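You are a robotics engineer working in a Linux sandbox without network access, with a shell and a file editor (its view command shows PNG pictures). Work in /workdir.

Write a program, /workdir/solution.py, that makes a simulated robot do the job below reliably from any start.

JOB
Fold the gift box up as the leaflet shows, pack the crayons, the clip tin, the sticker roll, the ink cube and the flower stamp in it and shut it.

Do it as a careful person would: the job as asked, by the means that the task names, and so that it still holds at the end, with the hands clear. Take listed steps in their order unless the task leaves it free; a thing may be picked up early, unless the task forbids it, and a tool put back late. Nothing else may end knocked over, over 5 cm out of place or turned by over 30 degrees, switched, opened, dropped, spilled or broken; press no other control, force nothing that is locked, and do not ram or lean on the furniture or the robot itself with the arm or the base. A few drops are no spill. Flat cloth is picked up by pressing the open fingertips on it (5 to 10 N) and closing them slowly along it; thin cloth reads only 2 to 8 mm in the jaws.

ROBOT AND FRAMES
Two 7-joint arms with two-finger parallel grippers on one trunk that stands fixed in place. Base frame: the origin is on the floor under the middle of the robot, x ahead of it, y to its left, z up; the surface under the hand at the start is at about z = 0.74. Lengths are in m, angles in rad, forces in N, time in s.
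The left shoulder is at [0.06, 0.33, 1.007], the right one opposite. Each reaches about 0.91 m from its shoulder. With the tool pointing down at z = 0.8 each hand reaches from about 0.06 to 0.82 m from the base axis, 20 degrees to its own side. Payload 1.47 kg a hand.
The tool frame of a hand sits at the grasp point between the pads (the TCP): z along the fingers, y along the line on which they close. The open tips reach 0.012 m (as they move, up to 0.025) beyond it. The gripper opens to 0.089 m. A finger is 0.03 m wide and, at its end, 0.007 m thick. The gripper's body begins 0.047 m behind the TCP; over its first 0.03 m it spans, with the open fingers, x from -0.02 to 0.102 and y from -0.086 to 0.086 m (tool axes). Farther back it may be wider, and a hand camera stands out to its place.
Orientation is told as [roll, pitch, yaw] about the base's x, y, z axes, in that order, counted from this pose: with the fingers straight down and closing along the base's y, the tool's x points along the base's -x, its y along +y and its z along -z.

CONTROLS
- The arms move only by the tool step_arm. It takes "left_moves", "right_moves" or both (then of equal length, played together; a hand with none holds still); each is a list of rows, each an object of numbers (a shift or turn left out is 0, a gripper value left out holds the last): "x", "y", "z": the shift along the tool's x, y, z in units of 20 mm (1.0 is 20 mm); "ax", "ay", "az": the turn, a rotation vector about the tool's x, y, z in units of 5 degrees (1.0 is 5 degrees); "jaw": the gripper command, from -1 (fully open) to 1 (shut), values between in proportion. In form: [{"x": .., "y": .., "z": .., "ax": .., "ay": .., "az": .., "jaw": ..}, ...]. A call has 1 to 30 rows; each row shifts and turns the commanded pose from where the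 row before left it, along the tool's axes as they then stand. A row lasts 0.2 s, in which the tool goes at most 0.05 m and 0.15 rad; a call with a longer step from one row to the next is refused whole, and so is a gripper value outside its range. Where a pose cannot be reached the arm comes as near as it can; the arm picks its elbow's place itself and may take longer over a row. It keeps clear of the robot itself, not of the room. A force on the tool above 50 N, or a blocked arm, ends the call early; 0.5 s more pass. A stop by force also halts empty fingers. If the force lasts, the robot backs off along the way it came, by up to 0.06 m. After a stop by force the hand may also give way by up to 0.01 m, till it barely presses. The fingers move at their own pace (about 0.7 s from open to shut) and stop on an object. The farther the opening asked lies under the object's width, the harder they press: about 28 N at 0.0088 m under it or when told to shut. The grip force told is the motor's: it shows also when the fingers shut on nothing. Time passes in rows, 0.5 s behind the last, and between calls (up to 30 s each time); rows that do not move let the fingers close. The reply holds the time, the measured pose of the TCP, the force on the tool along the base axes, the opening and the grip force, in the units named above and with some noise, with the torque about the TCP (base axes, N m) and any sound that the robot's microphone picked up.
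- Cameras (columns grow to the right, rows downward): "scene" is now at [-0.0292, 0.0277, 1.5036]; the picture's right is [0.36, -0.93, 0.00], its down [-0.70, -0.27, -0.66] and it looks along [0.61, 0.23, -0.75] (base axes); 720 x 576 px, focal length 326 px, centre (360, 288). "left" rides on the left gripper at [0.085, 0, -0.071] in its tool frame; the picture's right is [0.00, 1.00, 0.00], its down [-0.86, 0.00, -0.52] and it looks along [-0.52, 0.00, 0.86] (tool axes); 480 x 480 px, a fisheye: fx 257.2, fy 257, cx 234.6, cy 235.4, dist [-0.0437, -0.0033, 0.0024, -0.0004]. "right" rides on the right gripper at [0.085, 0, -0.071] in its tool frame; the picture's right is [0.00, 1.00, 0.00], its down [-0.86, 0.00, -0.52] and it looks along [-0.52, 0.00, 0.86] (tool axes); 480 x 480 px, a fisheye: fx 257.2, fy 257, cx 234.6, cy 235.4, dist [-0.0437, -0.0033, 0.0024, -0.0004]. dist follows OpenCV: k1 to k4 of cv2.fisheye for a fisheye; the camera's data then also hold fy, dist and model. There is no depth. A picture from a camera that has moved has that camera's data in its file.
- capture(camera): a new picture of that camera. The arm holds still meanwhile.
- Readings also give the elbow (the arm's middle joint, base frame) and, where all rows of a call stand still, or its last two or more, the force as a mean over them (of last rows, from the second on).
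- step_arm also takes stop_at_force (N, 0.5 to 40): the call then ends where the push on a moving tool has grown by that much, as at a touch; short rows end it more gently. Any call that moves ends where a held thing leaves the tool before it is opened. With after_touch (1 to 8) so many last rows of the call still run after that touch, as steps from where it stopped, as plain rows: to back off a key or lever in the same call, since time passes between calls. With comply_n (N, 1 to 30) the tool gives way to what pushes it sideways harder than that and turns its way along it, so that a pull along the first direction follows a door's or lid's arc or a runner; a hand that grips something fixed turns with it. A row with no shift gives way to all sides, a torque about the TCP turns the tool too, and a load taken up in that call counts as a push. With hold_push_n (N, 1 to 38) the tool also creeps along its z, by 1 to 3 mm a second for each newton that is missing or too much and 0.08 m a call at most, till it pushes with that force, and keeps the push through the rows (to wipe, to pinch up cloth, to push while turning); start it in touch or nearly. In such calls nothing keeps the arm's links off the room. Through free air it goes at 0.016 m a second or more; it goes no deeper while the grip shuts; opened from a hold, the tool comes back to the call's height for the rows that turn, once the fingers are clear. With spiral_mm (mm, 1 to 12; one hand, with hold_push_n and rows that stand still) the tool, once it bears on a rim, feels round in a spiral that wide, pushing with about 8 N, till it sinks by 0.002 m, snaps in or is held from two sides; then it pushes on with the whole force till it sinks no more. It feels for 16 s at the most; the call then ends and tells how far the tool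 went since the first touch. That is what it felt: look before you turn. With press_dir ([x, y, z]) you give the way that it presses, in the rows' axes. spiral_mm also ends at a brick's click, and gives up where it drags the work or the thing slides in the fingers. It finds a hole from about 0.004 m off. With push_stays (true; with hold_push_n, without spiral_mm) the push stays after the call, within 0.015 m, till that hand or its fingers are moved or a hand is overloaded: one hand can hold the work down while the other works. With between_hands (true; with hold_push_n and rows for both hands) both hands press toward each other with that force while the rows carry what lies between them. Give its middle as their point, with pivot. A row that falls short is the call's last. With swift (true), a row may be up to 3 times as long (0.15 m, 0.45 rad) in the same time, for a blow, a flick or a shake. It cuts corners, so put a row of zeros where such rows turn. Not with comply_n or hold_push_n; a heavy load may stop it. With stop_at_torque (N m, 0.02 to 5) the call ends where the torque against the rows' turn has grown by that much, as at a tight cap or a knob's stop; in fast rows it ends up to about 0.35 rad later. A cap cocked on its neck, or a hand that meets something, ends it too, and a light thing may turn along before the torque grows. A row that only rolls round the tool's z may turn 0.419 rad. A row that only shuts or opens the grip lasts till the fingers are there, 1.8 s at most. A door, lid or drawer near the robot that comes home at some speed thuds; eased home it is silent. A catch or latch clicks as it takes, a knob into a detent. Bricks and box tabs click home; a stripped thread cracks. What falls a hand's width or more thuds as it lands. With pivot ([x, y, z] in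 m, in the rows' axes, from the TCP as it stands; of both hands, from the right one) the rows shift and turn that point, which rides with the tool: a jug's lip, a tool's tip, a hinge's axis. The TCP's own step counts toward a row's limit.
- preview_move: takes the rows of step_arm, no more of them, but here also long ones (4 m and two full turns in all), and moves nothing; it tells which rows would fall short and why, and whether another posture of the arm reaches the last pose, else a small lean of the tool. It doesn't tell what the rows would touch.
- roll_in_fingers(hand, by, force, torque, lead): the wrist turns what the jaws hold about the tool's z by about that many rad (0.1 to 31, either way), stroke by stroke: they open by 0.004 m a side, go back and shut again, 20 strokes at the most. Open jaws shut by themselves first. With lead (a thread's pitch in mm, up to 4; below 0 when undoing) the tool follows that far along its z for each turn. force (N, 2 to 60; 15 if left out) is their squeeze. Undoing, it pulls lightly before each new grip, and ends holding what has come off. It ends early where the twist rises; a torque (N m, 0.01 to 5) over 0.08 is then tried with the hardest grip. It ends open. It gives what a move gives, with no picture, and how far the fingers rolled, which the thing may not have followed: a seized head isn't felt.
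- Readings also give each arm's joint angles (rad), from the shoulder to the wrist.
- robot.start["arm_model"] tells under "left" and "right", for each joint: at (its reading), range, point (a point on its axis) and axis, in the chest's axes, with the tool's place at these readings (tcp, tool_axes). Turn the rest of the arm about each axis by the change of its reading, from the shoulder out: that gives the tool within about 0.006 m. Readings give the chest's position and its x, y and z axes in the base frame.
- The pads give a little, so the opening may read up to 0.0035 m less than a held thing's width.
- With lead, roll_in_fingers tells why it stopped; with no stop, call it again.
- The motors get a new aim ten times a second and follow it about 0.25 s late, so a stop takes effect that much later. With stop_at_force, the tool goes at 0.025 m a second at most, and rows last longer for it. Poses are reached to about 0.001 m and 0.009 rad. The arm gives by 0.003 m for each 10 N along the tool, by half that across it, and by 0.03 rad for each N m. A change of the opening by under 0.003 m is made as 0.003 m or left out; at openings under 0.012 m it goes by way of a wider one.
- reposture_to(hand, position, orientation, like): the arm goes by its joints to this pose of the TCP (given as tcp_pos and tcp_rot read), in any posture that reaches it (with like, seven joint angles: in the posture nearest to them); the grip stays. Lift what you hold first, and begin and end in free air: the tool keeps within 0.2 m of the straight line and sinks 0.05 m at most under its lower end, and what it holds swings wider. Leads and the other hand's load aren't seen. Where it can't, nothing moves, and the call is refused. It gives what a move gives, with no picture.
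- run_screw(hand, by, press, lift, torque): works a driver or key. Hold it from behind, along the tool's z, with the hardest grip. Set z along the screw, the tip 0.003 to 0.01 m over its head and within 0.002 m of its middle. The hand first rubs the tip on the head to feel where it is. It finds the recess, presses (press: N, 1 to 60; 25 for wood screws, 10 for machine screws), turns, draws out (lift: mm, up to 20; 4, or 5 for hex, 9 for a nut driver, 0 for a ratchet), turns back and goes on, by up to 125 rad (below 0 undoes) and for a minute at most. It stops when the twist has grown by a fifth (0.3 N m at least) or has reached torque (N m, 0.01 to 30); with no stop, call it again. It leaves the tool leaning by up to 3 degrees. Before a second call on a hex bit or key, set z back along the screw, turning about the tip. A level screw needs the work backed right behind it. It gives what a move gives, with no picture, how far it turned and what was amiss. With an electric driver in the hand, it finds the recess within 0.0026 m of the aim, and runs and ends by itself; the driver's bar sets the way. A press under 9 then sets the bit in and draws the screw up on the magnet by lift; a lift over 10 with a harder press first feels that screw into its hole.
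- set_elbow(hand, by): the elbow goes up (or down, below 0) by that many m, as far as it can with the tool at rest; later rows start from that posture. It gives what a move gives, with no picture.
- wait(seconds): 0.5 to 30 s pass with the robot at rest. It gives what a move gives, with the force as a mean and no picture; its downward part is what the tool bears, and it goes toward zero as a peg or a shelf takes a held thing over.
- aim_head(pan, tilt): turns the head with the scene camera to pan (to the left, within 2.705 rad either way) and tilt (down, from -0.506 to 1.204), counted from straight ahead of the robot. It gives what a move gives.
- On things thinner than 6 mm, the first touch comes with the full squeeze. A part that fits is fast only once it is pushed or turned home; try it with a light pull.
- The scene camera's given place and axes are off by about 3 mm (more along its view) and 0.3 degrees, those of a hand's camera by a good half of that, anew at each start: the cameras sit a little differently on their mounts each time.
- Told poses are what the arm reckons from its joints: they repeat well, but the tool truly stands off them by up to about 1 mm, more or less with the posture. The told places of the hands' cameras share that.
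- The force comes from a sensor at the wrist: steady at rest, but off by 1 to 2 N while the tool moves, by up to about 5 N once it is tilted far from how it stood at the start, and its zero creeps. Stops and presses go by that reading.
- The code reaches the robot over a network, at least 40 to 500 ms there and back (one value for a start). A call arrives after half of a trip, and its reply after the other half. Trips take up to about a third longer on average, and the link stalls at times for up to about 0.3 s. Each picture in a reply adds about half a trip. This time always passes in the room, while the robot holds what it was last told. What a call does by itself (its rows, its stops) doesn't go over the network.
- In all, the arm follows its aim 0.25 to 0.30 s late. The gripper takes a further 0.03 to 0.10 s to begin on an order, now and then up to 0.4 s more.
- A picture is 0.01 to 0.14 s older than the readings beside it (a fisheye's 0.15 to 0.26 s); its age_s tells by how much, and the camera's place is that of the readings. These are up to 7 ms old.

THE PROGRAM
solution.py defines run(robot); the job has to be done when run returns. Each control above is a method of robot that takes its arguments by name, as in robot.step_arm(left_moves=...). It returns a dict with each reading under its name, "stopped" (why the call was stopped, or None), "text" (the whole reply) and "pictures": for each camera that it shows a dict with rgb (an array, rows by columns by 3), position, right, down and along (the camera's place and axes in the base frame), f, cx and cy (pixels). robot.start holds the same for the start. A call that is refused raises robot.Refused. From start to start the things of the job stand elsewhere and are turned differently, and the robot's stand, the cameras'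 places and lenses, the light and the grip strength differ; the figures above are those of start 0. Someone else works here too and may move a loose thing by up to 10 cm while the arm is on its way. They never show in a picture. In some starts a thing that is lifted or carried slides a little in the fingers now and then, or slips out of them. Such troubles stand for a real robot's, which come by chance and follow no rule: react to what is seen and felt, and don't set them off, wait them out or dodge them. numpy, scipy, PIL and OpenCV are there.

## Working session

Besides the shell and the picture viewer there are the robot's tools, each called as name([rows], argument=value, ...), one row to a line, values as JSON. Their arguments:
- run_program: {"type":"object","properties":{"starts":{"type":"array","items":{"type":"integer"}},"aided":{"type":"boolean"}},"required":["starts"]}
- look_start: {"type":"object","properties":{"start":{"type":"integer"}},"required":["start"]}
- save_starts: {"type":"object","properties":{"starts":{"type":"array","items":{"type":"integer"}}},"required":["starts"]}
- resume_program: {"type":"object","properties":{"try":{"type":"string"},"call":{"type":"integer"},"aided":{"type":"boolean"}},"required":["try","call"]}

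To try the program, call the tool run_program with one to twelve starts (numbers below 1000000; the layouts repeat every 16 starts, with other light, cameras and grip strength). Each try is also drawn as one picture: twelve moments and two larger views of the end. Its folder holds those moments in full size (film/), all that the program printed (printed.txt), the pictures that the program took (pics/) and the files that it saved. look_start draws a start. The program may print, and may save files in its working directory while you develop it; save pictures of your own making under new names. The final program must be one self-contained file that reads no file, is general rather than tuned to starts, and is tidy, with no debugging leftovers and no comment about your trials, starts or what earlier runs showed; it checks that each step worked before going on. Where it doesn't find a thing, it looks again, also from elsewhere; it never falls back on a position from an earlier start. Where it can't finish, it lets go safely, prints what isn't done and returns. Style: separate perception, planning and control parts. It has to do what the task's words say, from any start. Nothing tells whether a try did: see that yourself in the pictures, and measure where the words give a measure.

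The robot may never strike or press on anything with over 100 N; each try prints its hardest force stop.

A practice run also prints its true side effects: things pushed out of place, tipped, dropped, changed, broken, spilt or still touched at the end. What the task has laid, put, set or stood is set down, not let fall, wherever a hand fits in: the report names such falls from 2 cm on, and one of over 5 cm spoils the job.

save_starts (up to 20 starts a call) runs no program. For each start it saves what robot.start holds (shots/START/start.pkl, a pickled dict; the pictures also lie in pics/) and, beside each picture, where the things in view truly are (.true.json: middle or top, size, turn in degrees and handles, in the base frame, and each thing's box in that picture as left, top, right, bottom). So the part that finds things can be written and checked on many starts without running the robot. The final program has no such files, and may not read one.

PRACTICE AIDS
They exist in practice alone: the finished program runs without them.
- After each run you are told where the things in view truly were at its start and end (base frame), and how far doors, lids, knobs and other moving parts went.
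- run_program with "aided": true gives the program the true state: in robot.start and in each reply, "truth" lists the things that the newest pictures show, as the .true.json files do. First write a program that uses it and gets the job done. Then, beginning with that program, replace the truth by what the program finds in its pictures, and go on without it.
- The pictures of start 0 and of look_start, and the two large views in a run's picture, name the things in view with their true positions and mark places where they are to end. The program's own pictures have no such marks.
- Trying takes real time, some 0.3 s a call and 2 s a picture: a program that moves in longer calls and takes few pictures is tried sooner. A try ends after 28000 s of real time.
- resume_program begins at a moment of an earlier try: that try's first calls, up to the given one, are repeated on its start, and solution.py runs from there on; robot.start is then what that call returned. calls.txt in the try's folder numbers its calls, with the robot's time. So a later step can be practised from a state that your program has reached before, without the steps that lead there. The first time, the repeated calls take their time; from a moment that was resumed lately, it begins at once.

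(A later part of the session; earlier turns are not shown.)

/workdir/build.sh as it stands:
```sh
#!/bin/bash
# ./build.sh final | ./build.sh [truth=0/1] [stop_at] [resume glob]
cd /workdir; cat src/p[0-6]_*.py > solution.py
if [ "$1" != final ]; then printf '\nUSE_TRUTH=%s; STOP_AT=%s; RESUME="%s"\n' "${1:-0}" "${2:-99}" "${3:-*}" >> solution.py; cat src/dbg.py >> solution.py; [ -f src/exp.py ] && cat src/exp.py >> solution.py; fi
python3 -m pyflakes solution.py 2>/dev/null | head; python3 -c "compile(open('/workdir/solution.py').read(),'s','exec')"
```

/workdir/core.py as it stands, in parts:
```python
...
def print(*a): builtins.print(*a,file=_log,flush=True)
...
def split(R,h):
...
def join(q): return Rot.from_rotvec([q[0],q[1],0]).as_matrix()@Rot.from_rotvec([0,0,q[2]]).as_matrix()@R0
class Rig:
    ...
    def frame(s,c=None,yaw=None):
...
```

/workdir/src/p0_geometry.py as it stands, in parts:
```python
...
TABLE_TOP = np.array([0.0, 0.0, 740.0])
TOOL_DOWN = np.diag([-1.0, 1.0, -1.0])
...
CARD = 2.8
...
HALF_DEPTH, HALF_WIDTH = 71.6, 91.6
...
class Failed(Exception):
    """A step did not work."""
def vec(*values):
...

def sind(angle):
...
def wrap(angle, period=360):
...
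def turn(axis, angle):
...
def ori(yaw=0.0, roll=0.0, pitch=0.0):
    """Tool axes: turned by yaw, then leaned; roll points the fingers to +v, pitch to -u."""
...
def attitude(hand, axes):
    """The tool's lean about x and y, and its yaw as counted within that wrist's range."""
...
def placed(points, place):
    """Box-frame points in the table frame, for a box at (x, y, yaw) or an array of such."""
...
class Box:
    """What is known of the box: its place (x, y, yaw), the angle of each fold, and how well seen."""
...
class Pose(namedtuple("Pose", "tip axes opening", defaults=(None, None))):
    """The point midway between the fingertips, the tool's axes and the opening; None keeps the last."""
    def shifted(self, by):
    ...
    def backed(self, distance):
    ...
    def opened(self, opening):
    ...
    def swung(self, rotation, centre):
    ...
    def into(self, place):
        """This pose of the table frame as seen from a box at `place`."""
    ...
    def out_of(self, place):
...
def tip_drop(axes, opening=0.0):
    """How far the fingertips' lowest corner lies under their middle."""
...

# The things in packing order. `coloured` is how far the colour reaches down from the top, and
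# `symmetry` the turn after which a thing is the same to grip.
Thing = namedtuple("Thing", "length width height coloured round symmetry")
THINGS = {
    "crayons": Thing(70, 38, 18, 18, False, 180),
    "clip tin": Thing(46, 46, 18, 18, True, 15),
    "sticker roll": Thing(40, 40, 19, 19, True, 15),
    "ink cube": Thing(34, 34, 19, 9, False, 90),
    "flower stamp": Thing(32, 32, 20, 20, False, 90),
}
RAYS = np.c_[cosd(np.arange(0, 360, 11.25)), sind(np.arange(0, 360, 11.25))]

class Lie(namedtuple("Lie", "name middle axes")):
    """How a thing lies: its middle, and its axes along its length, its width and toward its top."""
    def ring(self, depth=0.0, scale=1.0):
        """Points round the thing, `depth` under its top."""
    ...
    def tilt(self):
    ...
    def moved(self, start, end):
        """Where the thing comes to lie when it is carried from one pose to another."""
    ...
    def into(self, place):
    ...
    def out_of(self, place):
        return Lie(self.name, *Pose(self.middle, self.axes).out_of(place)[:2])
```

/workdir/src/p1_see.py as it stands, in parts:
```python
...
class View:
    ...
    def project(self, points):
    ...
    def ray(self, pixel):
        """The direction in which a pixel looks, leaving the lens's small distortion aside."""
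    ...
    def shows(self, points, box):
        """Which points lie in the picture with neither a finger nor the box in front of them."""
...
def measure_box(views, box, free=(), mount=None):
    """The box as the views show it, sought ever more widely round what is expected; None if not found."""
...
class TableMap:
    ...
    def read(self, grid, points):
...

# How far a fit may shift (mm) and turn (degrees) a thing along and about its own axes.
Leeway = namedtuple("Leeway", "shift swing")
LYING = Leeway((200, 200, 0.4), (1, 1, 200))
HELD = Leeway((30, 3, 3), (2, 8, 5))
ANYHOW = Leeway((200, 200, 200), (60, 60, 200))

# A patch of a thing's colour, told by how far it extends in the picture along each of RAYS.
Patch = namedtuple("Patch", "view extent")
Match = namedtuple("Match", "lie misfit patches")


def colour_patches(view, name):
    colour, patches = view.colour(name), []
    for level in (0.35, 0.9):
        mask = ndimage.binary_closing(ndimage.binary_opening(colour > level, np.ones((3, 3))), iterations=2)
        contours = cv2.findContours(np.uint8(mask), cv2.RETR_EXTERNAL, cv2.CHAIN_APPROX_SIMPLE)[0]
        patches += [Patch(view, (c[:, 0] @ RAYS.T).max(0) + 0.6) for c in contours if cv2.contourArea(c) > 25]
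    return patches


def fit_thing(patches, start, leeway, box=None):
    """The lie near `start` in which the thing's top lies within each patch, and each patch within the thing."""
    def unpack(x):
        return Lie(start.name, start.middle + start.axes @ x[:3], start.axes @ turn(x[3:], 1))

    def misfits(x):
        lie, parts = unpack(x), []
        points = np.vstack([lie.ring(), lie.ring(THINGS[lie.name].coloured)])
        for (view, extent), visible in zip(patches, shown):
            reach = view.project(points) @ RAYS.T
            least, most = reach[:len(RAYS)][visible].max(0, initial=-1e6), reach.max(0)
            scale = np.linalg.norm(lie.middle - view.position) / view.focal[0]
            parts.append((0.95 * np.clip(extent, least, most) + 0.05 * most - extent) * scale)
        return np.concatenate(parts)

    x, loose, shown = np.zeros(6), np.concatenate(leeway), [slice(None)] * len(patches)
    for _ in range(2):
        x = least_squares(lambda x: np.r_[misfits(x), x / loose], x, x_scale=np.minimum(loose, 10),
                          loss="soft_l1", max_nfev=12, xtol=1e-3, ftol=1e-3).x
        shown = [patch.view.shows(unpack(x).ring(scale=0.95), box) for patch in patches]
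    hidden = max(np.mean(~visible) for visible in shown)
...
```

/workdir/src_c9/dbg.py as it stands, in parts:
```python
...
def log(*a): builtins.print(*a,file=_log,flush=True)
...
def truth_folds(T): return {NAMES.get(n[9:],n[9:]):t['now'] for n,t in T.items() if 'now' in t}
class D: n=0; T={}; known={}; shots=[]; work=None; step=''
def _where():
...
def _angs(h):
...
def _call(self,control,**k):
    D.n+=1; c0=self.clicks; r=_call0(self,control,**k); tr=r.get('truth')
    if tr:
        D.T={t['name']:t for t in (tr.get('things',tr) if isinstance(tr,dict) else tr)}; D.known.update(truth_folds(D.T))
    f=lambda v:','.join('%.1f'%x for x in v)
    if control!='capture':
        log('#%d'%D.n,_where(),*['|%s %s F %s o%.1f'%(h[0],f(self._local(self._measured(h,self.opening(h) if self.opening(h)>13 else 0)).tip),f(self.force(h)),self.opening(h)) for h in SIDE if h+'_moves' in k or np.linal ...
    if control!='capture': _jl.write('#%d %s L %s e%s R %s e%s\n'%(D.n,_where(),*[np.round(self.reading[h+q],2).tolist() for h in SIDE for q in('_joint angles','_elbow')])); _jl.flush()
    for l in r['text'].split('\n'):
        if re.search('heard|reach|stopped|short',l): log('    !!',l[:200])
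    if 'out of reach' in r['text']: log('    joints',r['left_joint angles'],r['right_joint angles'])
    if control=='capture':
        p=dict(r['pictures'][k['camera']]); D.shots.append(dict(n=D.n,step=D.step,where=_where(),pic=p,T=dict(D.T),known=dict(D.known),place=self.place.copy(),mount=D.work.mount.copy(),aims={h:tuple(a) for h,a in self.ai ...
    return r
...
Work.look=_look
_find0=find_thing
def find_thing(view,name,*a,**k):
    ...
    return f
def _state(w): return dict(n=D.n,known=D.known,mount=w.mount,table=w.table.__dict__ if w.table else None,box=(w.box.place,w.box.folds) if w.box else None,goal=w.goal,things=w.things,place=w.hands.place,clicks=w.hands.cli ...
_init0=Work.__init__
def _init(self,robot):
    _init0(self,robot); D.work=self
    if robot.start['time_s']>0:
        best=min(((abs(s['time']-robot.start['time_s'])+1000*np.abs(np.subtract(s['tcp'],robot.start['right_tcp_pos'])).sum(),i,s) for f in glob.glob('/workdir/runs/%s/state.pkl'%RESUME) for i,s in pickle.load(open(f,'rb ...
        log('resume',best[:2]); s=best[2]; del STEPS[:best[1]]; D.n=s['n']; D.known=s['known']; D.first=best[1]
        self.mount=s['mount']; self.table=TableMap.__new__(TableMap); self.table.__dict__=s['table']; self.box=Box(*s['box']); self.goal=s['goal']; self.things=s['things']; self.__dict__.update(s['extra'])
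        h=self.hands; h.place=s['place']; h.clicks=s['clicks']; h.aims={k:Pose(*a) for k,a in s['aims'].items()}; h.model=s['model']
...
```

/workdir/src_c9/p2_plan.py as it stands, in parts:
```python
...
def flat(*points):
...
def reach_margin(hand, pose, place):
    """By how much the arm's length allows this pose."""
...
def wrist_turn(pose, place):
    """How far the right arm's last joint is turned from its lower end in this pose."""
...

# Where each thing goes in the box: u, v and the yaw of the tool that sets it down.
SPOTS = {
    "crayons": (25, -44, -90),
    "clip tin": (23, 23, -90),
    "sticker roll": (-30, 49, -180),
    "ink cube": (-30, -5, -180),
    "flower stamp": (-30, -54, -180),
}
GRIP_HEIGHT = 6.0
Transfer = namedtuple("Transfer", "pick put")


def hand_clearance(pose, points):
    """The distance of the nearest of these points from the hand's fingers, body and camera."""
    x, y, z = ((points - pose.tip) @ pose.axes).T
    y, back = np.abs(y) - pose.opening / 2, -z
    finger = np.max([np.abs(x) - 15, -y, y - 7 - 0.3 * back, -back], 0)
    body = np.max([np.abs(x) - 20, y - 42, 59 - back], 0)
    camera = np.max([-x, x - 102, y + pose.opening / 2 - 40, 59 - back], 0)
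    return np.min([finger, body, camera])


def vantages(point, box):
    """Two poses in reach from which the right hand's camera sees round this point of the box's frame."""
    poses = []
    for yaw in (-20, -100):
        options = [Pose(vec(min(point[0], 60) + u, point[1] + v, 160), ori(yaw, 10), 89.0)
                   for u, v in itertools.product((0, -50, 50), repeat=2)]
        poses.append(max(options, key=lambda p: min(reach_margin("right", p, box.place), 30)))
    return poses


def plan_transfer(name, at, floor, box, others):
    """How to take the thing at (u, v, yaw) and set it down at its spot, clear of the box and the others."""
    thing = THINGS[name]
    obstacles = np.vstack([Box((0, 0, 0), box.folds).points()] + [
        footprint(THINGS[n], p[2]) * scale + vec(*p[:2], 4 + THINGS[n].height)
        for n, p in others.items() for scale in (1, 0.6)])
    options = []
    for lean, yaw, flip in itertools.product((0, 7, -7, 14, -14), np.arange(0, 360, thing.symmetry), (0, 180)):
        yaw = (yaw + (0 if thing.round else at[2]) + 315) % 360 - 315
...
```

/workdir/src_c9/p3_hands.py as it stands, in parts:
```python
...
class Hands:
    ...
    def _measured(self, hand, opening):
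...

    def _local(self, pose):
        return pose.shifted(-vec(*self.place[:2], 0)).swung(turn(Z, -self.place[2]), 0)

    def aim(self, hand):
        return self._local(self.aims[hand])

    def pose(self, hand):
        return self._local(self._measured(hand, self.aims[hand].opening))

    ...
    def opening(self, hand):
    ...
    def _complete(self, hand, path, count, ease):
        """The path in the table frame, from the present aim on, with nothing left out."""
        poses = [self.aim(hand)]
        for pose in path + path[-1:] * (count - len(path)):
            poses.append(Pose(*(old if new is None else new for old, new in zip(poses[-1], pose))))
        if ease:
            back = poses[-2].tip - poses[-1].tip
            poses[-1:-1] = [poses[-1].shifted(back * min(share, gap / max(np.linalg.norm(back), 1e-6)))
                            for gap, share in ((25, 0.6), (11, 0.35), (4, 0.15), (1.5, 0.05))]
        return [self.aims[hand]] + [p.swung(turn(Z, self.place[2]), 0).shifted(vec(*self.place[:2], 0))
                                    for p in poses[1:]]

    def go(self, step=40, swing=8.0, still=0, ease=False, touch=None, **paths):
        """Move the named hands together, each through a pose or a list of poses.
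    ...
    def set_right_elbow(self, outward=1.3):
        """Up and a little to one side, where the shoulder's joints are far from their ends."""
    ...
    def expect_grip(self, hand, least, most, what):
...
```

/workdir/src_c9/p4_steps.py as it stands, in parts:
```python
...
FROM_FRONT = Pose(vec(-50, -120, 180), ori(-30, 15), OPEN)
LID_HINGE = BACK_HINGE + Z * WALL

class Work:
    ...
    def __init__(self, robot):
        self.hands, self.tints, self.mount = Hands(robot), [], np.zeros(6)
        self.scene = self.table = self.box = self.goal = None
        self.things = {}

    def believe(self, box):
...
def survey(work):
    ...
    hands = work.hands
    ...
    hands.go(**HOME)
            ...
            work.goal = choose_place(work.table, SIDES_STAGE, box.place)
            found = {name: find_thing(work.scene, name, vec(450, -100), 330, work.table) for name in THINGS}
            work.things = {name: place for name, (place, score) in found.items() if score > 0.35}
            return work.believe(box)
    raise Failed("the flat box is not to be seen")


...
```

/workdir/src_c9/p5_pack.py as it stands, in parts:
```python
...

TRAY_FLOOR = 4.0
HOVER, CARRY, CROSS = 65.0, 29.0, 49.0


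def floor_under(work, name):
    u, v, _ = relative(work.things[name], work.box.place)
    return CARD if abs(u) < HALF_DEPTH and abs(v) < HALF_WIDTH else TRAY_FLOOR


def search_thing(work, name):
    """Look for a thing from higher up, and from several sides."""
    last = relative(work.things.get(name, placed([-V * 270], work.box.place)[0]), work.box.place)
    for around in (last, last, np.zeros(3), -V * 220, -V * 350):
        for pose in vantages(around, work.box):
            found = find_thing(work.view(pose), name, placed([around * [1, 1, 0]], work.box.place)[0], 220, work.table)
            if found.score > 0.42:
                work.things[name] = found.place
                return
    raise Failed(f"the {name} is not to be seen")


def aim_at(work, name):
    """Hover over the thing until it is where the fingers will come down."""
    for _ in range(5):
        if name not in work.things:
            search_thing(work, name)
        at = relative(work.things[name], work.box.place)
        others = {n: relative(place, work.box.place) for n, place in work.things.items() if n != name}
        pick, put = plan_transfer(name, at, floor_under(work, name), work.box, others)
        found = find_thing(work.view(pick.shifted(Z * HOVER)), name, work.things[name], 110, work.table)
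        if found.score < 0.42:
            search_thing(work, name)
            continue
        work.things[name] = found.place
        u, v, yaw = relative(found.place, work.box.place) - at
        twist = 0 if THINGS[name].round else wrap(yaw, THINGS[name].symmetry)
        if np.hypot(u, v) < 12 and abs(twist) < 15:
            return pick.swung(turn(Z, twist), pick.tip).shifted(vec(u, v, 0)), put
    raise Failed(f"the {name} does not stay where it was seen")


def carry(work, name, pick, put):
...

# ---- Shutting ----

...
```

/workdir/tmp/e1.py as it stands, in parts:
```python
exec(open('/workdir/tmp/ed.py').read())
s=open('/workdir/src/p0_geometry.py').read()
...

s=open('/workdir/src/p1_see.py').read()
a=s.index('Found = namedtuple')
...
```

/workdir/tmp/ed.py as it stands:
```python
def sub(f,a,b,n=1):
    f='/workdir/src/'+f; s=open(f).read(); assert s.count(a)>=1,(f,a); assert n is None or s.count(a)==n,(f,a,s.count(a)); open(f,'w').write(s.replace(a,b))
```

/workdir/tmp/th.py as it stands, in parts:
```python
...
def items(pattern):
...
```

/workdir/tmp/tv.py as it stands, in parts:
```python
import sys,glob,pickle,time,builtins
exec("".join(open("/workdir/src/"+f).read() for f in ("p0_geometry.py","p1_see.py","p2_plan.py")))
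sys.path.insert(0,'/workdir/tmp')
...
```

View /workdir/tmp/s.png

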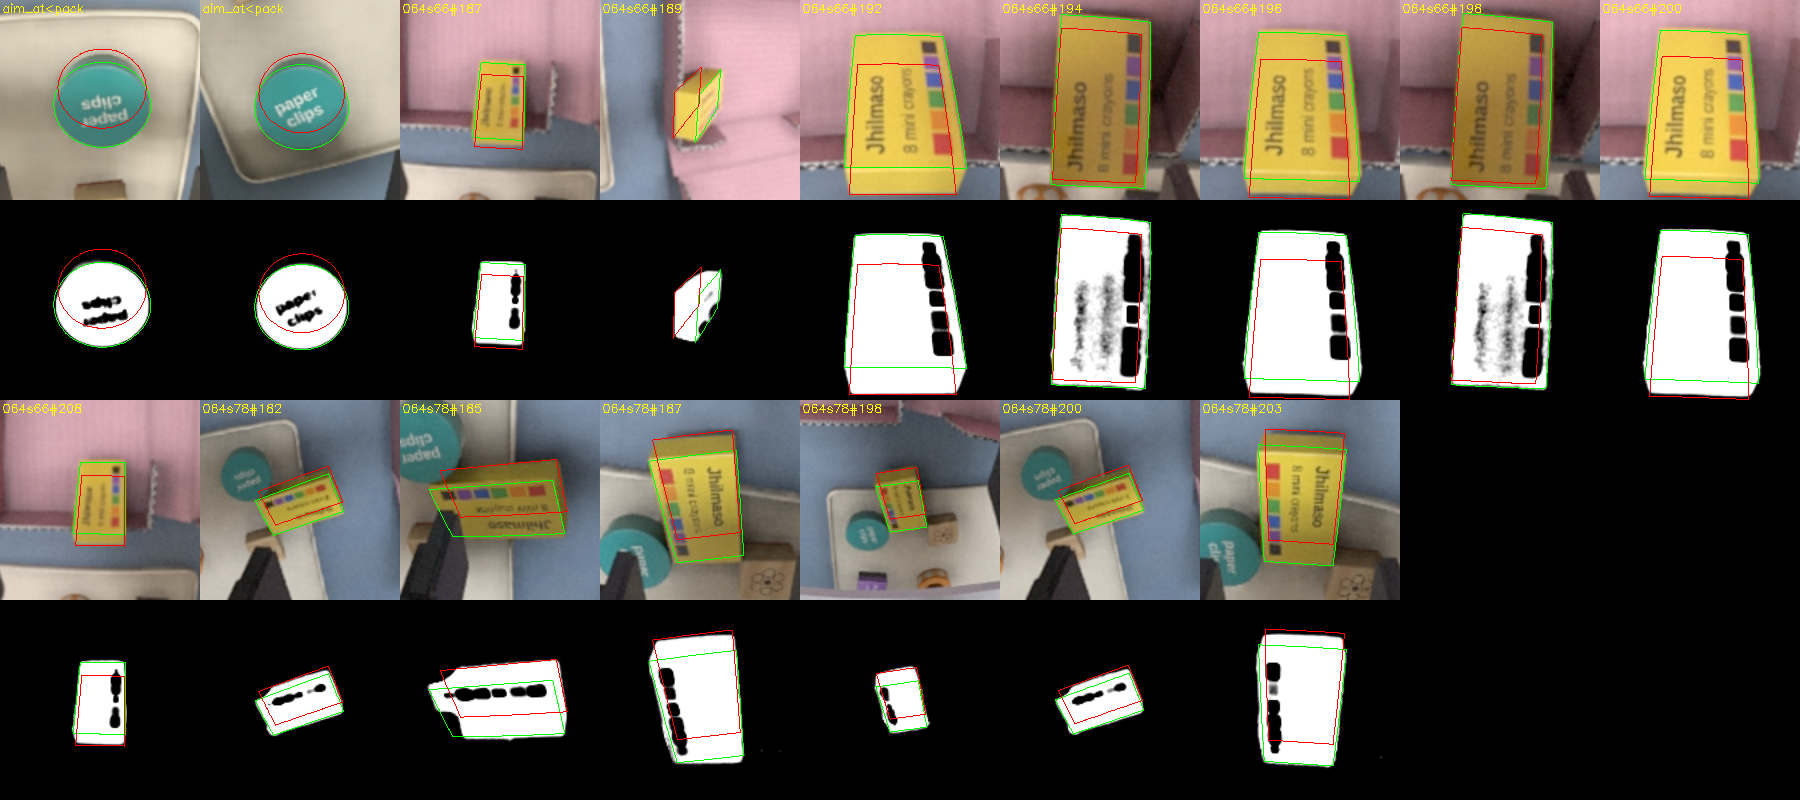

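```bash
cd /workdir; cat > tmp/e2.py <<'E'
exec(open('/workdir/tmp/ed.py').read())
sub('p0_geometry.py','"clip tin": Thing(46, 46, 18, 18,','"clip tin": Thing(46, 46, 18, 5,')
sub('p0_geometry.py','''# The things in packing order. `coloured` is how far the colour reaches down from the top, and''','''# The things in packing order. `coloured` is how far the colour mostly reaches down from the top, and''')
sub('p0_geometry.py','''        return Lie(self.name, *Pose(self.middle, self.axes).out_of(place)[:2])
''','''        return Lie(self.name, *Pose(self.middle, self.axes).out_of(place)[:2])


def lying(name, point, yaw=0.0):
    """The thing flat on the tray or on the box's floor at this point."""
    return Lie(name, vec(*point[:2], FLOOR + THINGS[name].height / 2), turn(Z, yaw))
''')
sub('p0_geometry.py','''RAYS = np.c_''','''FLOOR = 3.5
RAYS = np.c_''')
s=open('/workdir/src/p1_see.py').read()
a=s.index('# How far a fit may shift')
s=s[:a]+'''# How far a fit may shift (mm) and turn (degrees) a thing along and about its own axes.
AS_IT_LAY, ANYHOW = vec(200, 200, 0.5, 1, 1, 100), vec(200, 200, 200, 60, 60, 100)

# A patch of a thing's colour is told by how far it extends in the picture along each of RAYS.
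Patch = namedtuple("Patch", "view extent")
Match = namedtuple("Match", "lie misfit patches")


def colour_patches(view, name):
    colour, patches = view.colour(name), []
    for level in (0.35, 0.9):
        mask = ndimage.binary_closing(ndimage.binary_opening(colour > level, np.ones((3, 3))), iterations=2)
        contours = cv2.findContours(np.uint8(mask), cv2.RETR_EXTERNAL, cv2.CHAIN_APPROX_SIMPLE)[0]
        patches += [Patch(view, (c[:, 0] @ RAYS.T).max(0) + 0.6) for c in contours if cv2.contourArea(c) > 25]
    return patches


def fit_thing(patches, start, leeway, box):
    """The lie near `start` in which the thing's top falls within each patch, and each patch within the thing."""
    def unpack(x):
        return Lie(start.name, start.middle + start.axes @ x[:3], start.axes @ turn(x[3:], 1))

    def misfits(x):
        lie, parts = unpack(x), []
        rings = np.array([lie.ring(depth) for depth in (0, thing.coloured, thing.height)])
        for (view, extent), visible in zip(patches, shown):
            reach = view.project(rings) @ RAYS.T
            least, likely, most = reach[0][visible].max(0, initial=-1e6), reach[:2].max((0, 1)), reach.max((0, 1))
            scale = np.linalg.norm(lie.middle - view.position) / view.focal[0]
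            parts.append((0.92 * np.clip(extent, least, most) + 0.08 * likely - extent) * scale)
        return np.concatenate(parts)

    def residuals(x):
        misfit = misfits(x)
        return np.r_[misfit / (1 + misfit ** 2) ** 0.25, x / leeway]

    thing, x, shown = THINGS[start.name], np.zeros(6), [slice(None)] * len(patches)
    for _ in range(2):
        x = least_squares(residuals, x, x_scale=np.minimum(leeway, 10), max_nfev=12, xtol=1e-3, ftol=1e-3).x
        shown = [patch.view.shows(unpack(x).ring(scale=0.95), box) for patch in patches]
    hidden = max(np.mean(~visible) for visible in shown)
    return Match(unpack(x), np.sqrt(np.mean(misfits(x) ** 2)) + 20 * max(hidden - 0.6, 0), patches)


def find_thing(view, last, radius, box=None):
    """Matches within `radius` of where the thing last lay, at that height and tilt; the likeliest first."""
    thing, matches = THINGS[last.name], []
    for patch in colour_patches(view, last.name):
        sight = view.ray(2 * patch.extent @ RAYS / len(RAYS))
        distance = (last.middle[2] + 5 - view.position[2]) / min(sight[2], -0.1)
        shift = (view.position + sight * distance - last.middle) * [1, 1, 0]
        size = 2 * patch.extent.mean() * distance / view.focal[0] / np.mean(thing[:2])
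        if np.linalg.norm(shift) < radius and 0.4 < size < 2.2:
            starts = [Lie(last.name, last.middle + shift, turn(Z, twist) @ last.axes)
                      for twist in range(0, thing.symmetry, 45)]
            matches.append(min((fit_thing([patch], start, AS_IT_LAY, box) for start in starts), key=lambda m: m.misfit))
    return sorted((match for match in matches if match.misfit < 6),
                  key=lambda m: m.misfit + np.linalg.norm(m.lie.middle - last.middle) / 100)


def triangulate(first, second, box):
    """From two views' matches, the thing as both show it, however it is tilted or raised; or None."""
    fits = []
    for a, b in itertools.product(first[:3], second[:3]):
        if np.linalg.norm(a.lie.middle - b.lie.middle) < 60:
            patches, lie = a.patches + b.patches, min(a, b, key=lambda m: m.misfit).lie
            fits.append(fit_thing(patches, lie, AS_IT_LAY, box))
            if fits[-1].misfit > 0.6:
                fits += [fit_thing(patches, lie._replace(axes=lie.axes @ turn(axis, 45)), ANYHOW, box)
                         for axis in (Z * 0, U, -U, V, -V)]
    fits = [fit for fit in fits if fit.misfit < 1.8 and fit.lie.points()[:, 2].min() > -10]
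    return min(fits, key=lambda m: m.misfit + m.lie.tilt() / 80, default=None)
'''
open('/workdir/src/p1_see.py','w').write(s)

s=open('/workdir/src/p2_plan.py').read()
a=s.index('# Where each thing goes in the box')
s=s[:a]+'''# Where each thing goes in the box: u, v and the yaw of the tool that sets it down.
SPOTS = {
    "crayons": (25, -43, -90),
    "clip tin": (23, 25, -90),
    "sticker roll": (-29, 50, -180),
    "ink cube": (-29, -4, -180),
    "flower stamp": (-29, -54, -180),
}
GRIP_HEIGHT = 6.0
Transfer = namedtuple("Transfer", "pick put")


def at_spot(lie):
    """Whether a thing lies in the box so that it leaves room for the others, the tuck and the wings."""
    points, due = lie.points(), lying(lie.name, SPOTS[lie.name], SPOTS[lie.name][2]).points()
    return (points.min(0) > due.min(0) - [7, 7, 12]).all() and (points.max(0) < due.max(0) + [8, 7, 9]).all()


def hand_clearance(pose, points):
    """The distance of the nearest of these points from the hand's fingers, body and camera."""
    x, y, z = ((points - pose.tip) @ pose.axes).T
    y, back = np.abs(y) - pose.opening / 2, -z
    finger = np.max([np.abs(x) - 15, -y, y - 7 - 0.3 * back, -back], 0)
    body = np.max([np.abs(x) - 20, y - 42, 59 - back], 0)
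    camera = np.max([-x, x - 102, y + pose.opening / 2 - 40, 59 - back], 0)
    over_table = pose.backed(59).tip[2] + min(102 * pose.axes[2, 0], 0) - 86 * abs(pose.axes[2, 1]) - 15
    return min(np.min([finger, body, camera]), over_table)


def vantages(point, box):
    """Two poses in reach from which the right hand's camera sees round this point of the box's frame."""
    poses = []
    for yaw in (-45, -135):
        options = [Pose(vec(min(point[0], 60) + u, point[1] + v, 150), ori(yaw, 10), 89.0)
                   for u, v in itertools.product((0, -40, 40, -80), repeat=2)]
        poses.append(max(options, key=lambda p: min(reach_margin("right", p, box.place), 25)
                         - np.linalg.norm((p.tip - point)[:2]) / 10))
    return poses


def grasps(lie):
    """Ways to take a thing: what speaks against each, the hand's pose, and its lean against the level thing."""
    thing = THINGS[lie.name]
    *tilt, heading = attitude("right", lie.axes @ (TOOL_DOWN if lie.axes[2, 2] > 0 else np.eye(3)))
    for share, lean, yaw, offset, gap in itertools.product(
            (0, 0.5, 1) if lie.tilt() > 12 else (0,), (0, 7, -7, 14, -14), range(0, 360, thing.symmetry),
            (0, 12, -12) if thing.length > 50 else (0,), (18, 10)):
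        level = turn(vec(*tilt, 0), share) @ ori(heading + yaw)
        axes = level @ turn(V, lean)
        tip = lie.middle + level @ vec(offset, 0, thing.height / 2 - GRIP_HEIGHT - 8 * sind(abs(lean)))
        tip[2] = max(tip[2], FLOOR + 3 + tip_drop(axes, thing.width + gap))
        askew = np.degrees(np.arcsin(min(abs(axes[:, 1] @ lie.axes[:, 2]), 1)))
        cost = abs(lean) + abs(offset) + (18 - gap) + lie.tilt() * (0.2 * share + 0.8 * (share - 1) ** 2) + askew / 2
        yield cost, Pose(tip, axes, thing.width + gap), lean


def plan_transfer(lie, obstacles, box):
    """How to take the thing and set it down at its spot, clear of the box and of these points."""
    def spare_reach(pose, rise):
        usable = 5 < wrist_turn(pose, box.place) < 300
        return reach_margin("right", pose.shifted(Z * rise), box.place) if usable else -np.inf

    obstacles = np.vstack([Box((0, 0, 0), box.folds).points(), *obstacles])
    best = (np.inf, None)
    for cost, pick, lean in sorted(grasps(lie), key=lambda grasp: grasp[0]):
        if cost > best[0]:
            break
        yaw = attitude("right", pick.axes)[2]
        cost += abs(yaw) / 30 + 3 * max(0, 7 - hand_clearance(pick, obstacles))
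        for put_yaw in (SPOTS[lie.name][2], SPOTS[lie.name][2] % 360 - 180 - 360 * (SPOTS[lie.name][2] % 360 > 180)):
            put = Pose(np.zeros(3), ori(put_yaw) @ turn(V, lean), THINGS[lie.name].width + 6)
            held = lie.moved(pick, put)
            put = put.shifted(vec(*SPOTS[lie.name][:2] - held.middle[:2], CARD - held.points()[:, 2].min()))
            reach = min(spare_reach(pick, 65), spare_reach(put, 55))
            total = (cost + max(0, 20 - reach) * 2 + abs(yaw - put_yaw) / 30
                     + 6 * max(0, 2 - hand_clearance(put, obstacles)))
            if reach > 2 and total < best[0]:
                best = total, Transfer(pick, put)
    if best[1] is None:
        raise Failed(f"the hand cannot reach the {lie.name}")
    return best[1]
'''
s=s.replace("(SPOTS[lie.name][2], SPOTS[lie.name][2] % 360 - 180 - 360 * (SPOTS[lie.name][2] % 360 > 180))","np.add(SPOTS[lie.name][2], (0, 180, -180))[:2]")
s=s.replace("np.add(SPOTS[lie.name][2], (0, 180, -180))[:2]","(SPOTS[lie.name][2], SPOTS[lie.name][2] + 180)")
open('/workdir/src/p2_plan.py','w').write(s)

sub('p3_hands.py','''    def _local(self, pose):
        return pose.shifted(-vec(*self.place[:2], 0)).swung(turn(Z, -self.place[2]), 0)

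''','')
sub('p3_hands.py','self._local(self.aims[hand])','self.aims[hand].into(self.place)')
sub('p3_hands.py','self._local(self._measured(hand, self.aims[hand].opening))','self._measured(hand, self.aims[hand].opening).into(self.place)')
sub('p3_hands.py','''[p.swung(turn(Z, self.place[2]), 0).shifted(vec(*self.place[:2], 0))
                                    for p in poses[1:]]''','[pose.out_of(self.place) for pose in poses[1:]]')
sub('p4_steps.py','''            found = {name: find_thing(work.scene, name, vec(450, -100), 330, work.table) for name in THINGS}
            work.things = {name: place for name, (place, score) in found.items() if score > 0.35}
''','''            found = {name: find_thing(work.scene, lying(name, WORK_AREA), 330) for name in THINGS}
            work.things = {name: matches[0].lie for name, matches in found.items() if matches}
''')
sub('p4_steps.py','''LID_HINGE = BACK''','''WORK_AREA = vec(450, -100)
LID_HINGE = BACK''')
sub('p4_steps.py','''        self.things = {}
''','''        self.things, self.bumps = {}, []
''')

s=open('/workdir/src/p5_pack.py').read()
a=s.index('TRAY_FLOOR = 4.0'); b=s.index('# ---- Shutting')
s=s[:a]+'''HOVER, CARRY, CROSS = 65.0, 29.0, 49.0
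SEARCH_PLACES = flat((0, -240), (0, -110), (0, 10), (-110, -200), (110, -200), (0, -360))


def locate(work, name):
    """See from two sides how the thing lies; if it is not where it was, look all round."""
    places = list(placed(SEARCH_PLACES, work.box.place))
    for place in [work.things[name].middle] * (name in work.things) + places:
        for _ in range(2):
            guess = lying(name, place)
            views = [work.view(pose) for pose in vantages(guess.into(work.box.place).middle, work.box)]
            matches = [find_thing(view, guess, 200, work.box) for view in views]
            both = triangulate(*matches, work.box)
            if both and np.linalg.norm((both.lie.middle - place)[:2]) < 80:
                work.hands.set_right_elbow()
                note_others(work, views, name)
                work.things[name] = both.lie
                return both.lie.into(work.box.place)
            if not any(matches):
                break
            place = (both or min(sum(matches, []), key=lambda m: m.misfit)).lie.middle
    raise Failed(f"no picture shows the {name}")


def note_others(work, views, name):
    """Bring the places of the other things up to date, as far as these two views show them."""
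    for other, last in work.things.items():
        if other != name:
            both = triangulate(*(find_thing(view, lying(other, last.middle), 120, work.box)[:1] for view in views),
                               work.box)
            work.things[other] = both.lie if both else last


def drift(work, name):
    """How far the thing lies from where it was last seen, by a picture from where the hand is."""
    last = work.things[name]
    for match in find_thing(work.view(), last, 50, work.box)[:1]:
        twist = np.degrees(Rotation.from_matrix(match.lie.axes @ last.axes.T).as_rotvec()[2])
        if match.misfit < 2.5 and (THINGS[name].round or abs(wrap(twist, THINGS[name].symmetry)) < 12):
            return np.linalg.norm(match.lie.middle - last.middle)
    return np.inf


def reach_for(work, name):
    """Bring the open fingers round the thing, looking on the way whether it still lies there."""
    hands = work.hands
    for _ in range(4):
        lie = locate(work, name)
        others = [other.into(work.box.place).points() for other in work.things.values() if other.name != name]
        pick, put = plan_transfer(lie, others + work.bumps, work.box)
        hands.go(right=pick.shifted(Z * HOVER), still=1)
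        if drift(work, name) > 5:
            continue
        hands.go(right=pick.shifted(Z * 28), still=1)
        if hands.go(right=pick, touch=8, still=1):
            pick = hands.pose("right").shifted(Z * 0.5)
        if drift(work, name) < 8:
            if pick.tip[2] < lie.middle[2] + 4:
                return pick, put
            work.bumps.append(pick.tip + np.outer((1, -1), pick.axes[:, 1]) * (pick.opening / 2 + 4))
        hands.go(right=[pick.shifted(Z * 15), pick.shifted(Z * HOVER)])
    raise Failed(f"the fingers do not get round the {name}")


def carry(work, name, pick, put):
    """Take the thing, carry it low, and bring it down on the box's floor."""
    def check_grip():
        hands.expect_grip("right", width - 7, width + 4, "the " + name)

    hands, width = work.hands, THINGS[name].width
    hands.go(right=[pick.opened(width + 2), pick.opened(width - 9)], still=2)
    check_grip()
    hands.carrying, held = True, put.opened(width - 9)
    gate = held.shifted(V * (-HALF_WIDTH - 55 - put.tip[1]))
    if pick.tip[1] < gate.tip[1]:
        route = [Pose(pick.tip + Z * CARRY), gate.shifted(Z * CARRY), gate.shifted(Z * CROSS)]
    else:
        route = [Pose(pick.tip + Z * CROSS)]
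    hands.go(right=route + [held.shifted(Z * CROSS)], step=25, still=1)
    check_grip()
    work.believe(measure_box([work.view()], work.box) or work.box)
    hands.go(right=[held.shifted(Z * CROSS), held.shifted(Z * 26)], still=1)
    hands.go(right=Pose(vec(*put.tip[:2], CARD + 2 + tip_drop(put.axes))), touch=4, still=1)


def set_down(work, name, opening):
    """Lower what the right hand still holds till it stands, open the fingers and rise."""
    hands, pose = work.hands, work.hands.pose("right")
    if hands.carrying:
        hands.carrying, work.things[name] = False, lying(name, pose.out_of(hands.place).tip)
        if pose.tip[2] > CARD + GRIP_HEIGHT + 7 and hands.opening("right") > pose.opening + 2:
            hands.go(right=Pose(pose.tip * [1, 1, 0] + Z * GRIP_HEIGHT), touch=3, still=1)
    down = hands.pose("right").opened(max(opening, hands.opening("right")))
    hands.go(right=[down] * 3 + [down.shifted(Z * 15), Pose(down.tip * [1, 1, 0] + Z * (HOVER + 30))])


def pack(work, name):
    pick, put = reach_for(work, name)
    try:
        carry(work, name, pick, put)
    finally:
        set_down(work, name, put.opening)
    work.bumps.clear()
    if not at_spot(locate(work, name)):
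        raise Failed(f"the {name} did not come to lie flat at the right place")


'''+s[b:]
open('/workdir/src/p5_pack.py','w').write(s)

s=open('/workdir/src/dbg.py').read()
a=s.index('_find0=find_thing'); b=s.index('def _state(w)')
s=s[:a]+'''def _err(l):
    t=D.T.get(l.name)
    return ['err',l.middle-(np.array(t['centre'])*1000-TABLE_TOP),'yaw %.0f'%(0 if THINGS[l.name].round else wrap(np.degrees(np.arctan2(l.axes[1,0],l.axes[0,0]))-t['yaw'],THINGS[l.name].symmetry)),'tilt %.0f/%.0f'%(l.tilt(),t['tilt'])] if t else ['tilt %.0f'%l.tilt()]
_tri0=triangulate
def triangulate(a,b,box):
    t=time.process_time(); r=_tri0(a,b,box)
    if sys._getframe(1).f_code.co_name=='locate': log('  TRI',[len(a),len(b)],*([r.lie.name,r.lie.into(box.place).middle,'mis %.2f'%r.misfit,*_err(r.lie)] if r else ['none']),'%.1fs'%(time.process_time()-t))
    return r
_find0=find_thing
def find_thing(*a,**k):
    r=_find0(*a,**k)
    if sys._getframe(1).f_code.co_name=='drift': log('  DRIFT',*(['%.1f mis %.2f'%(np.linalg.norm(r[0].lie.middle-a[1].middle),r[0].misfit),*_err(r[0].lie)] if r else ['none']))
    return r
_plan0=plan_transfer
def plan_transfer(*a):
    t=time.process_time(); r=_plan0(*a); log('  PLAN',*[x for p in r for x in(p.tip,attitude('right',p.axes),p.opening)],'%.1fs'%(time.process_time()-t)); return r
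'''+s[b:]
s=s.replace("things=w.things,","things={n:tuple(l) for n,l in w.things.items()},").replace("self.things=s['things'];","self.things={n:Lie(*l) if isinstance(l,tuple) else lying(n,l,l[2]) for n,l in s['things'].items()};")
s=s.replace("self._local(self._measured(h,self.opening(h) if self.opening(h)>13 else 0)).tip","self._measured(h,self.opening(h) if self.opening(h)>13 else 0).into(self.place).tip")
s=s.replace('''    f=lambda v:''','''        for n in THINGS:
            t=D.T.get(n)
            if t:
                c=np.r_[np.array(t['centre'])*1000-TABLE_TOP,t['yaw'],t['tilt']]; o=D.at.get(n); D.at[n]=c
                if self.carrying and n==D.step[9:]: p=self._measured('right',self.opening('right')); log('  HELD',((c[:3]-p.tip)@p.axes).round(),'tilt',t['tilt'])
                elif o is not None and np.linalg.norm((c-o)[:3])>3: log('  MOVED',n,o,c)
    f=lambda v:''').replace("class D: n=0;","class D: at={}; n=0;")
s=s.replace("'|',_angs(self))","'|',_angs(self) if not D.step.startswith('pack') else _angs(self).split('box')[-1])")
open('/workdir/src/dbg.py','w').write(s)
E
python3 tmp/e2.py; ./build.sh 0 12 '064*'
cat > tmp/tp.py <<'E'
exec(open('/workdir/tmp/tv.py').read())
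for f in sorted(glob.glob('/workdir/runs/06[0134]*/state.pkl')):
    S=pickle.load(open(f,'rb'))
    if 7 not in S: continue
    s=S[7]; box=Box(*s['box']); th={n:lying(n,l,l[2]).into(box.place) for n,l in s['things'].items()}; out=[]; t0=time.time()
    for n in THINGS:
        if n not in th: continue
        pk,pt=plan_transfer(th[n],[o.points() for o in th.values() if o.name!=n],box)
        vs=vantages(th[n].middle,box); th[n]=lying(n,SPOTS[n],SPOTS[n][2]); vs+=vantages(th[n].middle,box)
        out.append('%.0f>%.0f l%.0f o%.0f r%.0f v%.0f/%.0f d%.0f'%(attitude('right',pk.axes)[2],attitude('right',pt.axes)[2],np.hypot(*attitude('right',pt.axes)[:2]),pk.opening-THINGS[n].width,reach_margin('right',pt.shifted(Z*55),box.place),min(reach_margin('right',v,box.place) for v in vs),min(wrist_turn(v,box.place) for v in vs),max(np.linalg.norm((v.tip-th[n].middle)[:2]) for v in vs[2:])))
    print(f[18:25],' | '.join(out),'%.1f'%(time.time()-t0))
E
python3 tmp/tp.py
```

```text
start1/ -111>-90 l0 o18 r97 v118/71 d0 | -0>-90 l0 o18 r43 v68/84 d0 | -0>0 l0 o18 r48 v75/71 d0 | -24>0 l0 o18 r95 v119/77 d0 | -9>0 l0 o18 r137 v159/77 d0 0.1
start11 -78>-90 l0 o18 r64 v89/80 d0 | -87>-90 l7 o18 r35 v34/76 d0 | 3>0 l7 o18 r19 v36/83 d0 | 12>0 l0 o18 r55 v83/84 d0 | 24>0 l0 o18 r100 v126/74 d0 0.2
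start13 -120>-90 l0 o18 r133 v154/67 d0 | -57>-90 l0 o18 r79 v103/78 d0 | 3>0 l0 o18 r83 v109/66 d0 | -30>0 l0 o18 r130 v154/72 d0 | -18>0 l0 o18 r172 v194/75 d0 0.1
start8/ -93>-90 l0 o18 r92 v111/65 d0 | -0>-90 l0 o18 r43 v65/74 d0 | -0>0 l0 o18 r54 v78/61 d0 | -9>0 l0 o18 r98 v119/64 d0 | 9>0 l0 o18 r136 v146/70 d0 0.1
start9/ -67>-90 l0 o18 r34 v60/80 d0 | -73>-90 l14 o18 r34 v38/79 d40 | 2>0 l14 o18 r3 v43/83 d40 | 20>0 l0 o18 r26 v55/85 d0 | -58>0 l0 o18 r71 v97/75 d0 0.4
start15 3>-90 l0 o18 r71 v96/88 d0 | -84>-90 l7 o18 r43 v42/73 d0 | 6>0 l7 o18 r29 v45/77 d0 | -0>0 l0 o18 r64 v91/69 d0 | 15>0 l0 o18 r108 v133/82 d0 0.2
start48 -78>-90 l0 o18 r70 v95/82 d0 | -87>-90 l7 o18 r42 v40/75 d0 | 3>0 l7 o18 r27 v43/84 d0 | 12>0 l0 o18 r62 v90/83 d0 | 24>0 l0 o18 r106 v132/73 d0 0.2
start51 12>-90 l0 o18 r69 v94/68 d0 | -87>-90 l7 o18 r41 v39/84 d0 | 3>0 l7 o18 r25 v41/78 d0 | 6>0 l0 o18 r60 v88/87 d0 | 24>0 l0 o18 r105 v131/77 d0 0.2
start54 -81>-90 l0 o18 r86 v109/74 d0 | -87>-90 l0 o18 r31 v57/78 d0 | 3>0 l0 o18 r35 v63/68 d0 | 3>0 l0 o18 r82 v108/68 d0 | 21>0 l0 o18 r125 v148/77 d0 0.1
start55 -105>-90 l0 o18 r186 v200/51 d0 | -90>-90 l0 o18 r138 v157/63 d0 | 0>0 l0 o18 r150 v171/47 d0 | -18>0 l0 o18 r193 v164/50 d0 | -3>0 l0 o18 r231 v245/59 d0 0.1
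start66 -96>-90 l0 o18 r163 v173/60 d0 | -9>-90 l0 o18 r121 v136/50 d0 | 6>0 l0 o18 r140 v157/63 d0 | -12>0 l0 o18 r178 v192/61 d0 | 6>0 l0 o18 r211 v221/51 d0 0.1
start71 -105>-90 l0 o18 r189 v203/51 d0 | -0>-90 l0 o18 r142 v160/63 d0 | -0>0 l0 o18 r154 v174/47 d0 | -18>0 l0 o18 r196 v165/50 d0 | -3>0 l0 o18 r234 v246/59 d0 0.1
start72 -93>-90 l0 o18 r95 v113/66 d0 | -90>-90 l0 o18 r45 v67/74 d0 | 0>0 l0 o18 r56 v80/61 d0 | -9>0 l0 o18 r100 v121/64 d0 | 9>0 l0 o18 r139 v146/70 d0 0.1
start74 -9>-90 l0 o18 r101 v121/56 d0 | -0>-90 l0 o18 r48 v72/72 d0 | -0>0 l0 o18 r56 v82/65 d0 | -12>0 l0 o18 r101 v125/73 d0 | -0>0 l0 o18 r142 v163/64 d0 0.1
start76 -111>-90 l0 o18 r70 v94/88 d0 | -87>-90 l7 o18 r41 v40/71 d0 | 3>0 l7 o18 r27 v43/84 d0 | -21>0 l0 o18 r62 v89/80 d0 | -6>0 l0 o18 r106 v131/76 d0 0.2
start78 -96>-90 l0 o18 r85 v107/73 d0 | -87>-90 l0 o18 r30 v56/81 d0 | 3>0 l0 o18 r35 v63/68 d0 | -6>0 l0 o18 r82 v107/72 d0 | 9>0 l0 o18 r124 v147/77 d0 0.1
```

```bash
cd /workdir; python3 - <<'E'
exec(open('/workdir/tmp/ed.py').read())
s=open('/workdir/src/p2_plan.py').read()
a=s.index('    obstacles = np.vstack([Box((0, 0, 0), box.folds).points(), *obstacles])')
s=s[:a]+'''    def crowding(pose, least):
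        clearance = hand_clearance(pose, obstacles)
        return max(0, least + 5 - clearance) + 5 * max(0, least - clearance)

    thing, spot, best = THINGS[lie.name], SPOTS[lie.name], (np.inf, None)
    obstacles = np.vstack([Box((0, 0, 0), box.folds).points(), *obstacles])
    for cost, pick, lean in sorted(grasps(lie), key=lambda grasp: grasp[0]):
        if cost > best[0]:
            break
        pick_yaw = attitude("right", pick.axes)[2]
        cost += abs(pick_yaw) / 30 + crowding(pick, 3)
        for yaw in range(spot[2], spot[2] + 360, max(thing.symmetry, 45)) if cost < best[0] else ():
            put = Pose(np.zeros(3), ori(yaw) @ turn(V, lean), thing.width + 6)
            held = lie.moved(pick, put)
            put = put.shifted(vec(*spot[:2] - held.middle[:2], CARD - held.points()[:, 2].min()))
            reach = min(spare_reach(pick, 65), spare_reach(put, 55))
            total = (cost + 2 * max(0, 20 - reach) + crowding(put, 2)
                     + abs(pick_yaw - attitude("right", put.axes)[2]) / 30)
            if reach > 2 and total < best[0]:
                best = total, Transfer(pick, put)
    if best[1] is None:
        raise Failed(f"the hand cannot reach the {lie.name}")
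    return best[1]
'''
s=s.replace("# Where each thing goes in the box: u, v and the yaw of the tool that sets it down.","# Where each thing goes in the box: u, v and yaw.").replace(", -180),",", 0),").replace('(23, 25, -90)','(23, 25, 0)')
open('/workdir/src/p2_plan.py','w').write(s)
E
sed -i "s/ v%.0f\/%.0f d%.0f'/ c%.0f v%.0f\/%.0f d%.0f'/; s/,min(reach_margin('right',v,box.place)/,hand_clearance(pt,np.vstack([Box((0,0,0),box.folds).points()]+[o.points() for o in th.values() if o.name!=n]))&/" tmp/tp.py; python3 tmp/tp.py | sed -E 's/ o18//g; s/ v[0-9]+\/[0-9]+ d[0-9]+//g'; ./build.sh 0 12 '064*'
```

```text
start1/ -111>-90 l0 r97 c5 | -0>-90 l0 r43 c6 | -0>0 l0 r48 c2 | -24>0 l0 r95 c3 | -9>0 l0 r137 c2 0.2
start11 -78>-90 l0 r64 c5 | -87>-90 l7 r35 c7 | 3>0 l7 r19 c1 | 12>0 l0 r55 c3 | 24>0 l0 r100 c2 0.6
start13 -120>-90 l0 r133 c5 | -57>-90 l0 r79 c6 | 3>0 l0 r83 c2 | -30>0 l0 r130 c3 | -18>0 l0 r172 c2 0.2
start8/ -93>-90 l0 r92 c5 | -0>-90 l0 r43 c6 | -0>0 l0 r54 c2 | -9>0 l0 r98 c3 | 9>0 l0 r136 c2 0.2
start9/ -67>-90 l0 r34 c5 | -73>-90 l14 r34 c9 | -88>-90 l14 r37 c-3 | 20>0 l0 r26 c3 | -58>0 l0 r71 c2 1.2
start15 3>-90 l0 r71 c5 | -84>-90 l7 r43 c7 | -39>-45 l7 r26 c2 | -0>0 l0 r64 c3 | 15>0 l0 r108 c2 0.5
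start48 -78>-90 l0 r70 c5 | -87>-90 l7 r42 c7 | -42>-45 l7 r25 c2 | 12>0 l0 r62 c3 | 24>0 l0 r106 c2 0.4
start51 12>-90 l0 r69 c5 | -87>-90 l7 r41 c7 | -42>-45 l7 r23 c2 | 6>0 l0 r60 c3 | 24>0 l0 r105 c2 0.4
start54 -81>-90 l0 r86 c5 | -87>-90 l0 r31 c6 | 3>0 l0 r35 c2 | 3>0 l0 r82 c3 | 21>0 l0 r125 c2 0.2
start55 -105>-90 l0 r186 c5 | -75>-90 l0 r138 c6 | 0>0 l0 r150 c2 | -18>0 l0 r193 c3 | -3>0 l0 r231 c2 0.2
start66 -96>-90 l0 r163 c5 | -9>-90 l0 r121 c6 | 6>0 l0 r140 c2 | -12>0 l0 r178 c3 | 6>0 l0 r211 c2 0.2
start71 -105>-90 l0 r189 c5 | -0>-90 l0 r142 c6 | -0>0 l0 r154 c2 | -18>0 l0 r196 c3 | -3>0 l0 r234 c2 0.2
start72 -93>-90 l0 r95 c5 | -90>-90 l0 r45 c6 | 0>0 l0 r56 c2 | -9>0 l0 r100 c3 | 9>0 l0 r139 c2 0.2
start74 -9>-90 l0 r101 c5 | -0>-90 l0 r48 c6 | -0>0 l0 r56 c2 | -12>0 l0 r101 c3 | -0>0 l0 r142 c2 0.2
start76 -111>-90 l0 r70 c5 | -87>-90 l7 r41 c7 | -42>-45 l7 r25 c2 | -21>0 l0 r62 c3 | -6>0 l0 r106 c2 0.4
start78 -96>-90 l0 r85 c5 | -87>-90 l0 r30 c6 | 3>0 l0 r35 c2 | -6>0 l0 r82 c3 | 9>0 l0 r124 c2 0.2
```

```bash
cd /workdir; python3 - <<'E'
exec(open('/workdir/tmp/ed.py').read())
sub('p2_plan.py','+ 5 * max(0, least - clearance)','+ 8 * max(0, least - clearance) + 20 * max(0, -clearance)')
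sub('p2_plan.py','2 * max(0, 20 - reach)','1.5 * max(0, 20 - reach)')
sub('p2_plan.py','(-29, 50, 0)','(-29, 49, 0)')
sub('p2_plan.py','(-29, -4, 0)','(-29, -5, 0)')
sub('p2_plan.py','(0, 7, -7, 14, -14), range','(0, 7, -7, 14, -14, 21, -21), range')
E
python3 tmp/tp.py | sed -E 's/ o18//g; s/ v[0-9]+\/[0-9]+ d[0-9]+//g' | egrep "start(9|11|48)"; ./build.sh 0 12 '064*'
```

```text
start11 -78>-90 l0 r64 c5 | -87>-90 l7 r35 c7 | 3>0 l7 r20 c2 | 12>0 l0 r56 c3 | 24>0 l0 r100 c2 0.4
start9/ -67>-90 l0 r34 c5 | -73>-90 l14 r34 c9 | 2>0 l21 r15 c1 | 20>0 l0 r27 c3 | -58>0 l0 r71 c2 1.5
start48 -78>-90 l0 r70 c5 | -87>-90 l7 r42 c7 | 3>0 l7 r28 c2 | 12>0 l0 r63 c3 | 24>0 l0 r106 c2 0.4
```

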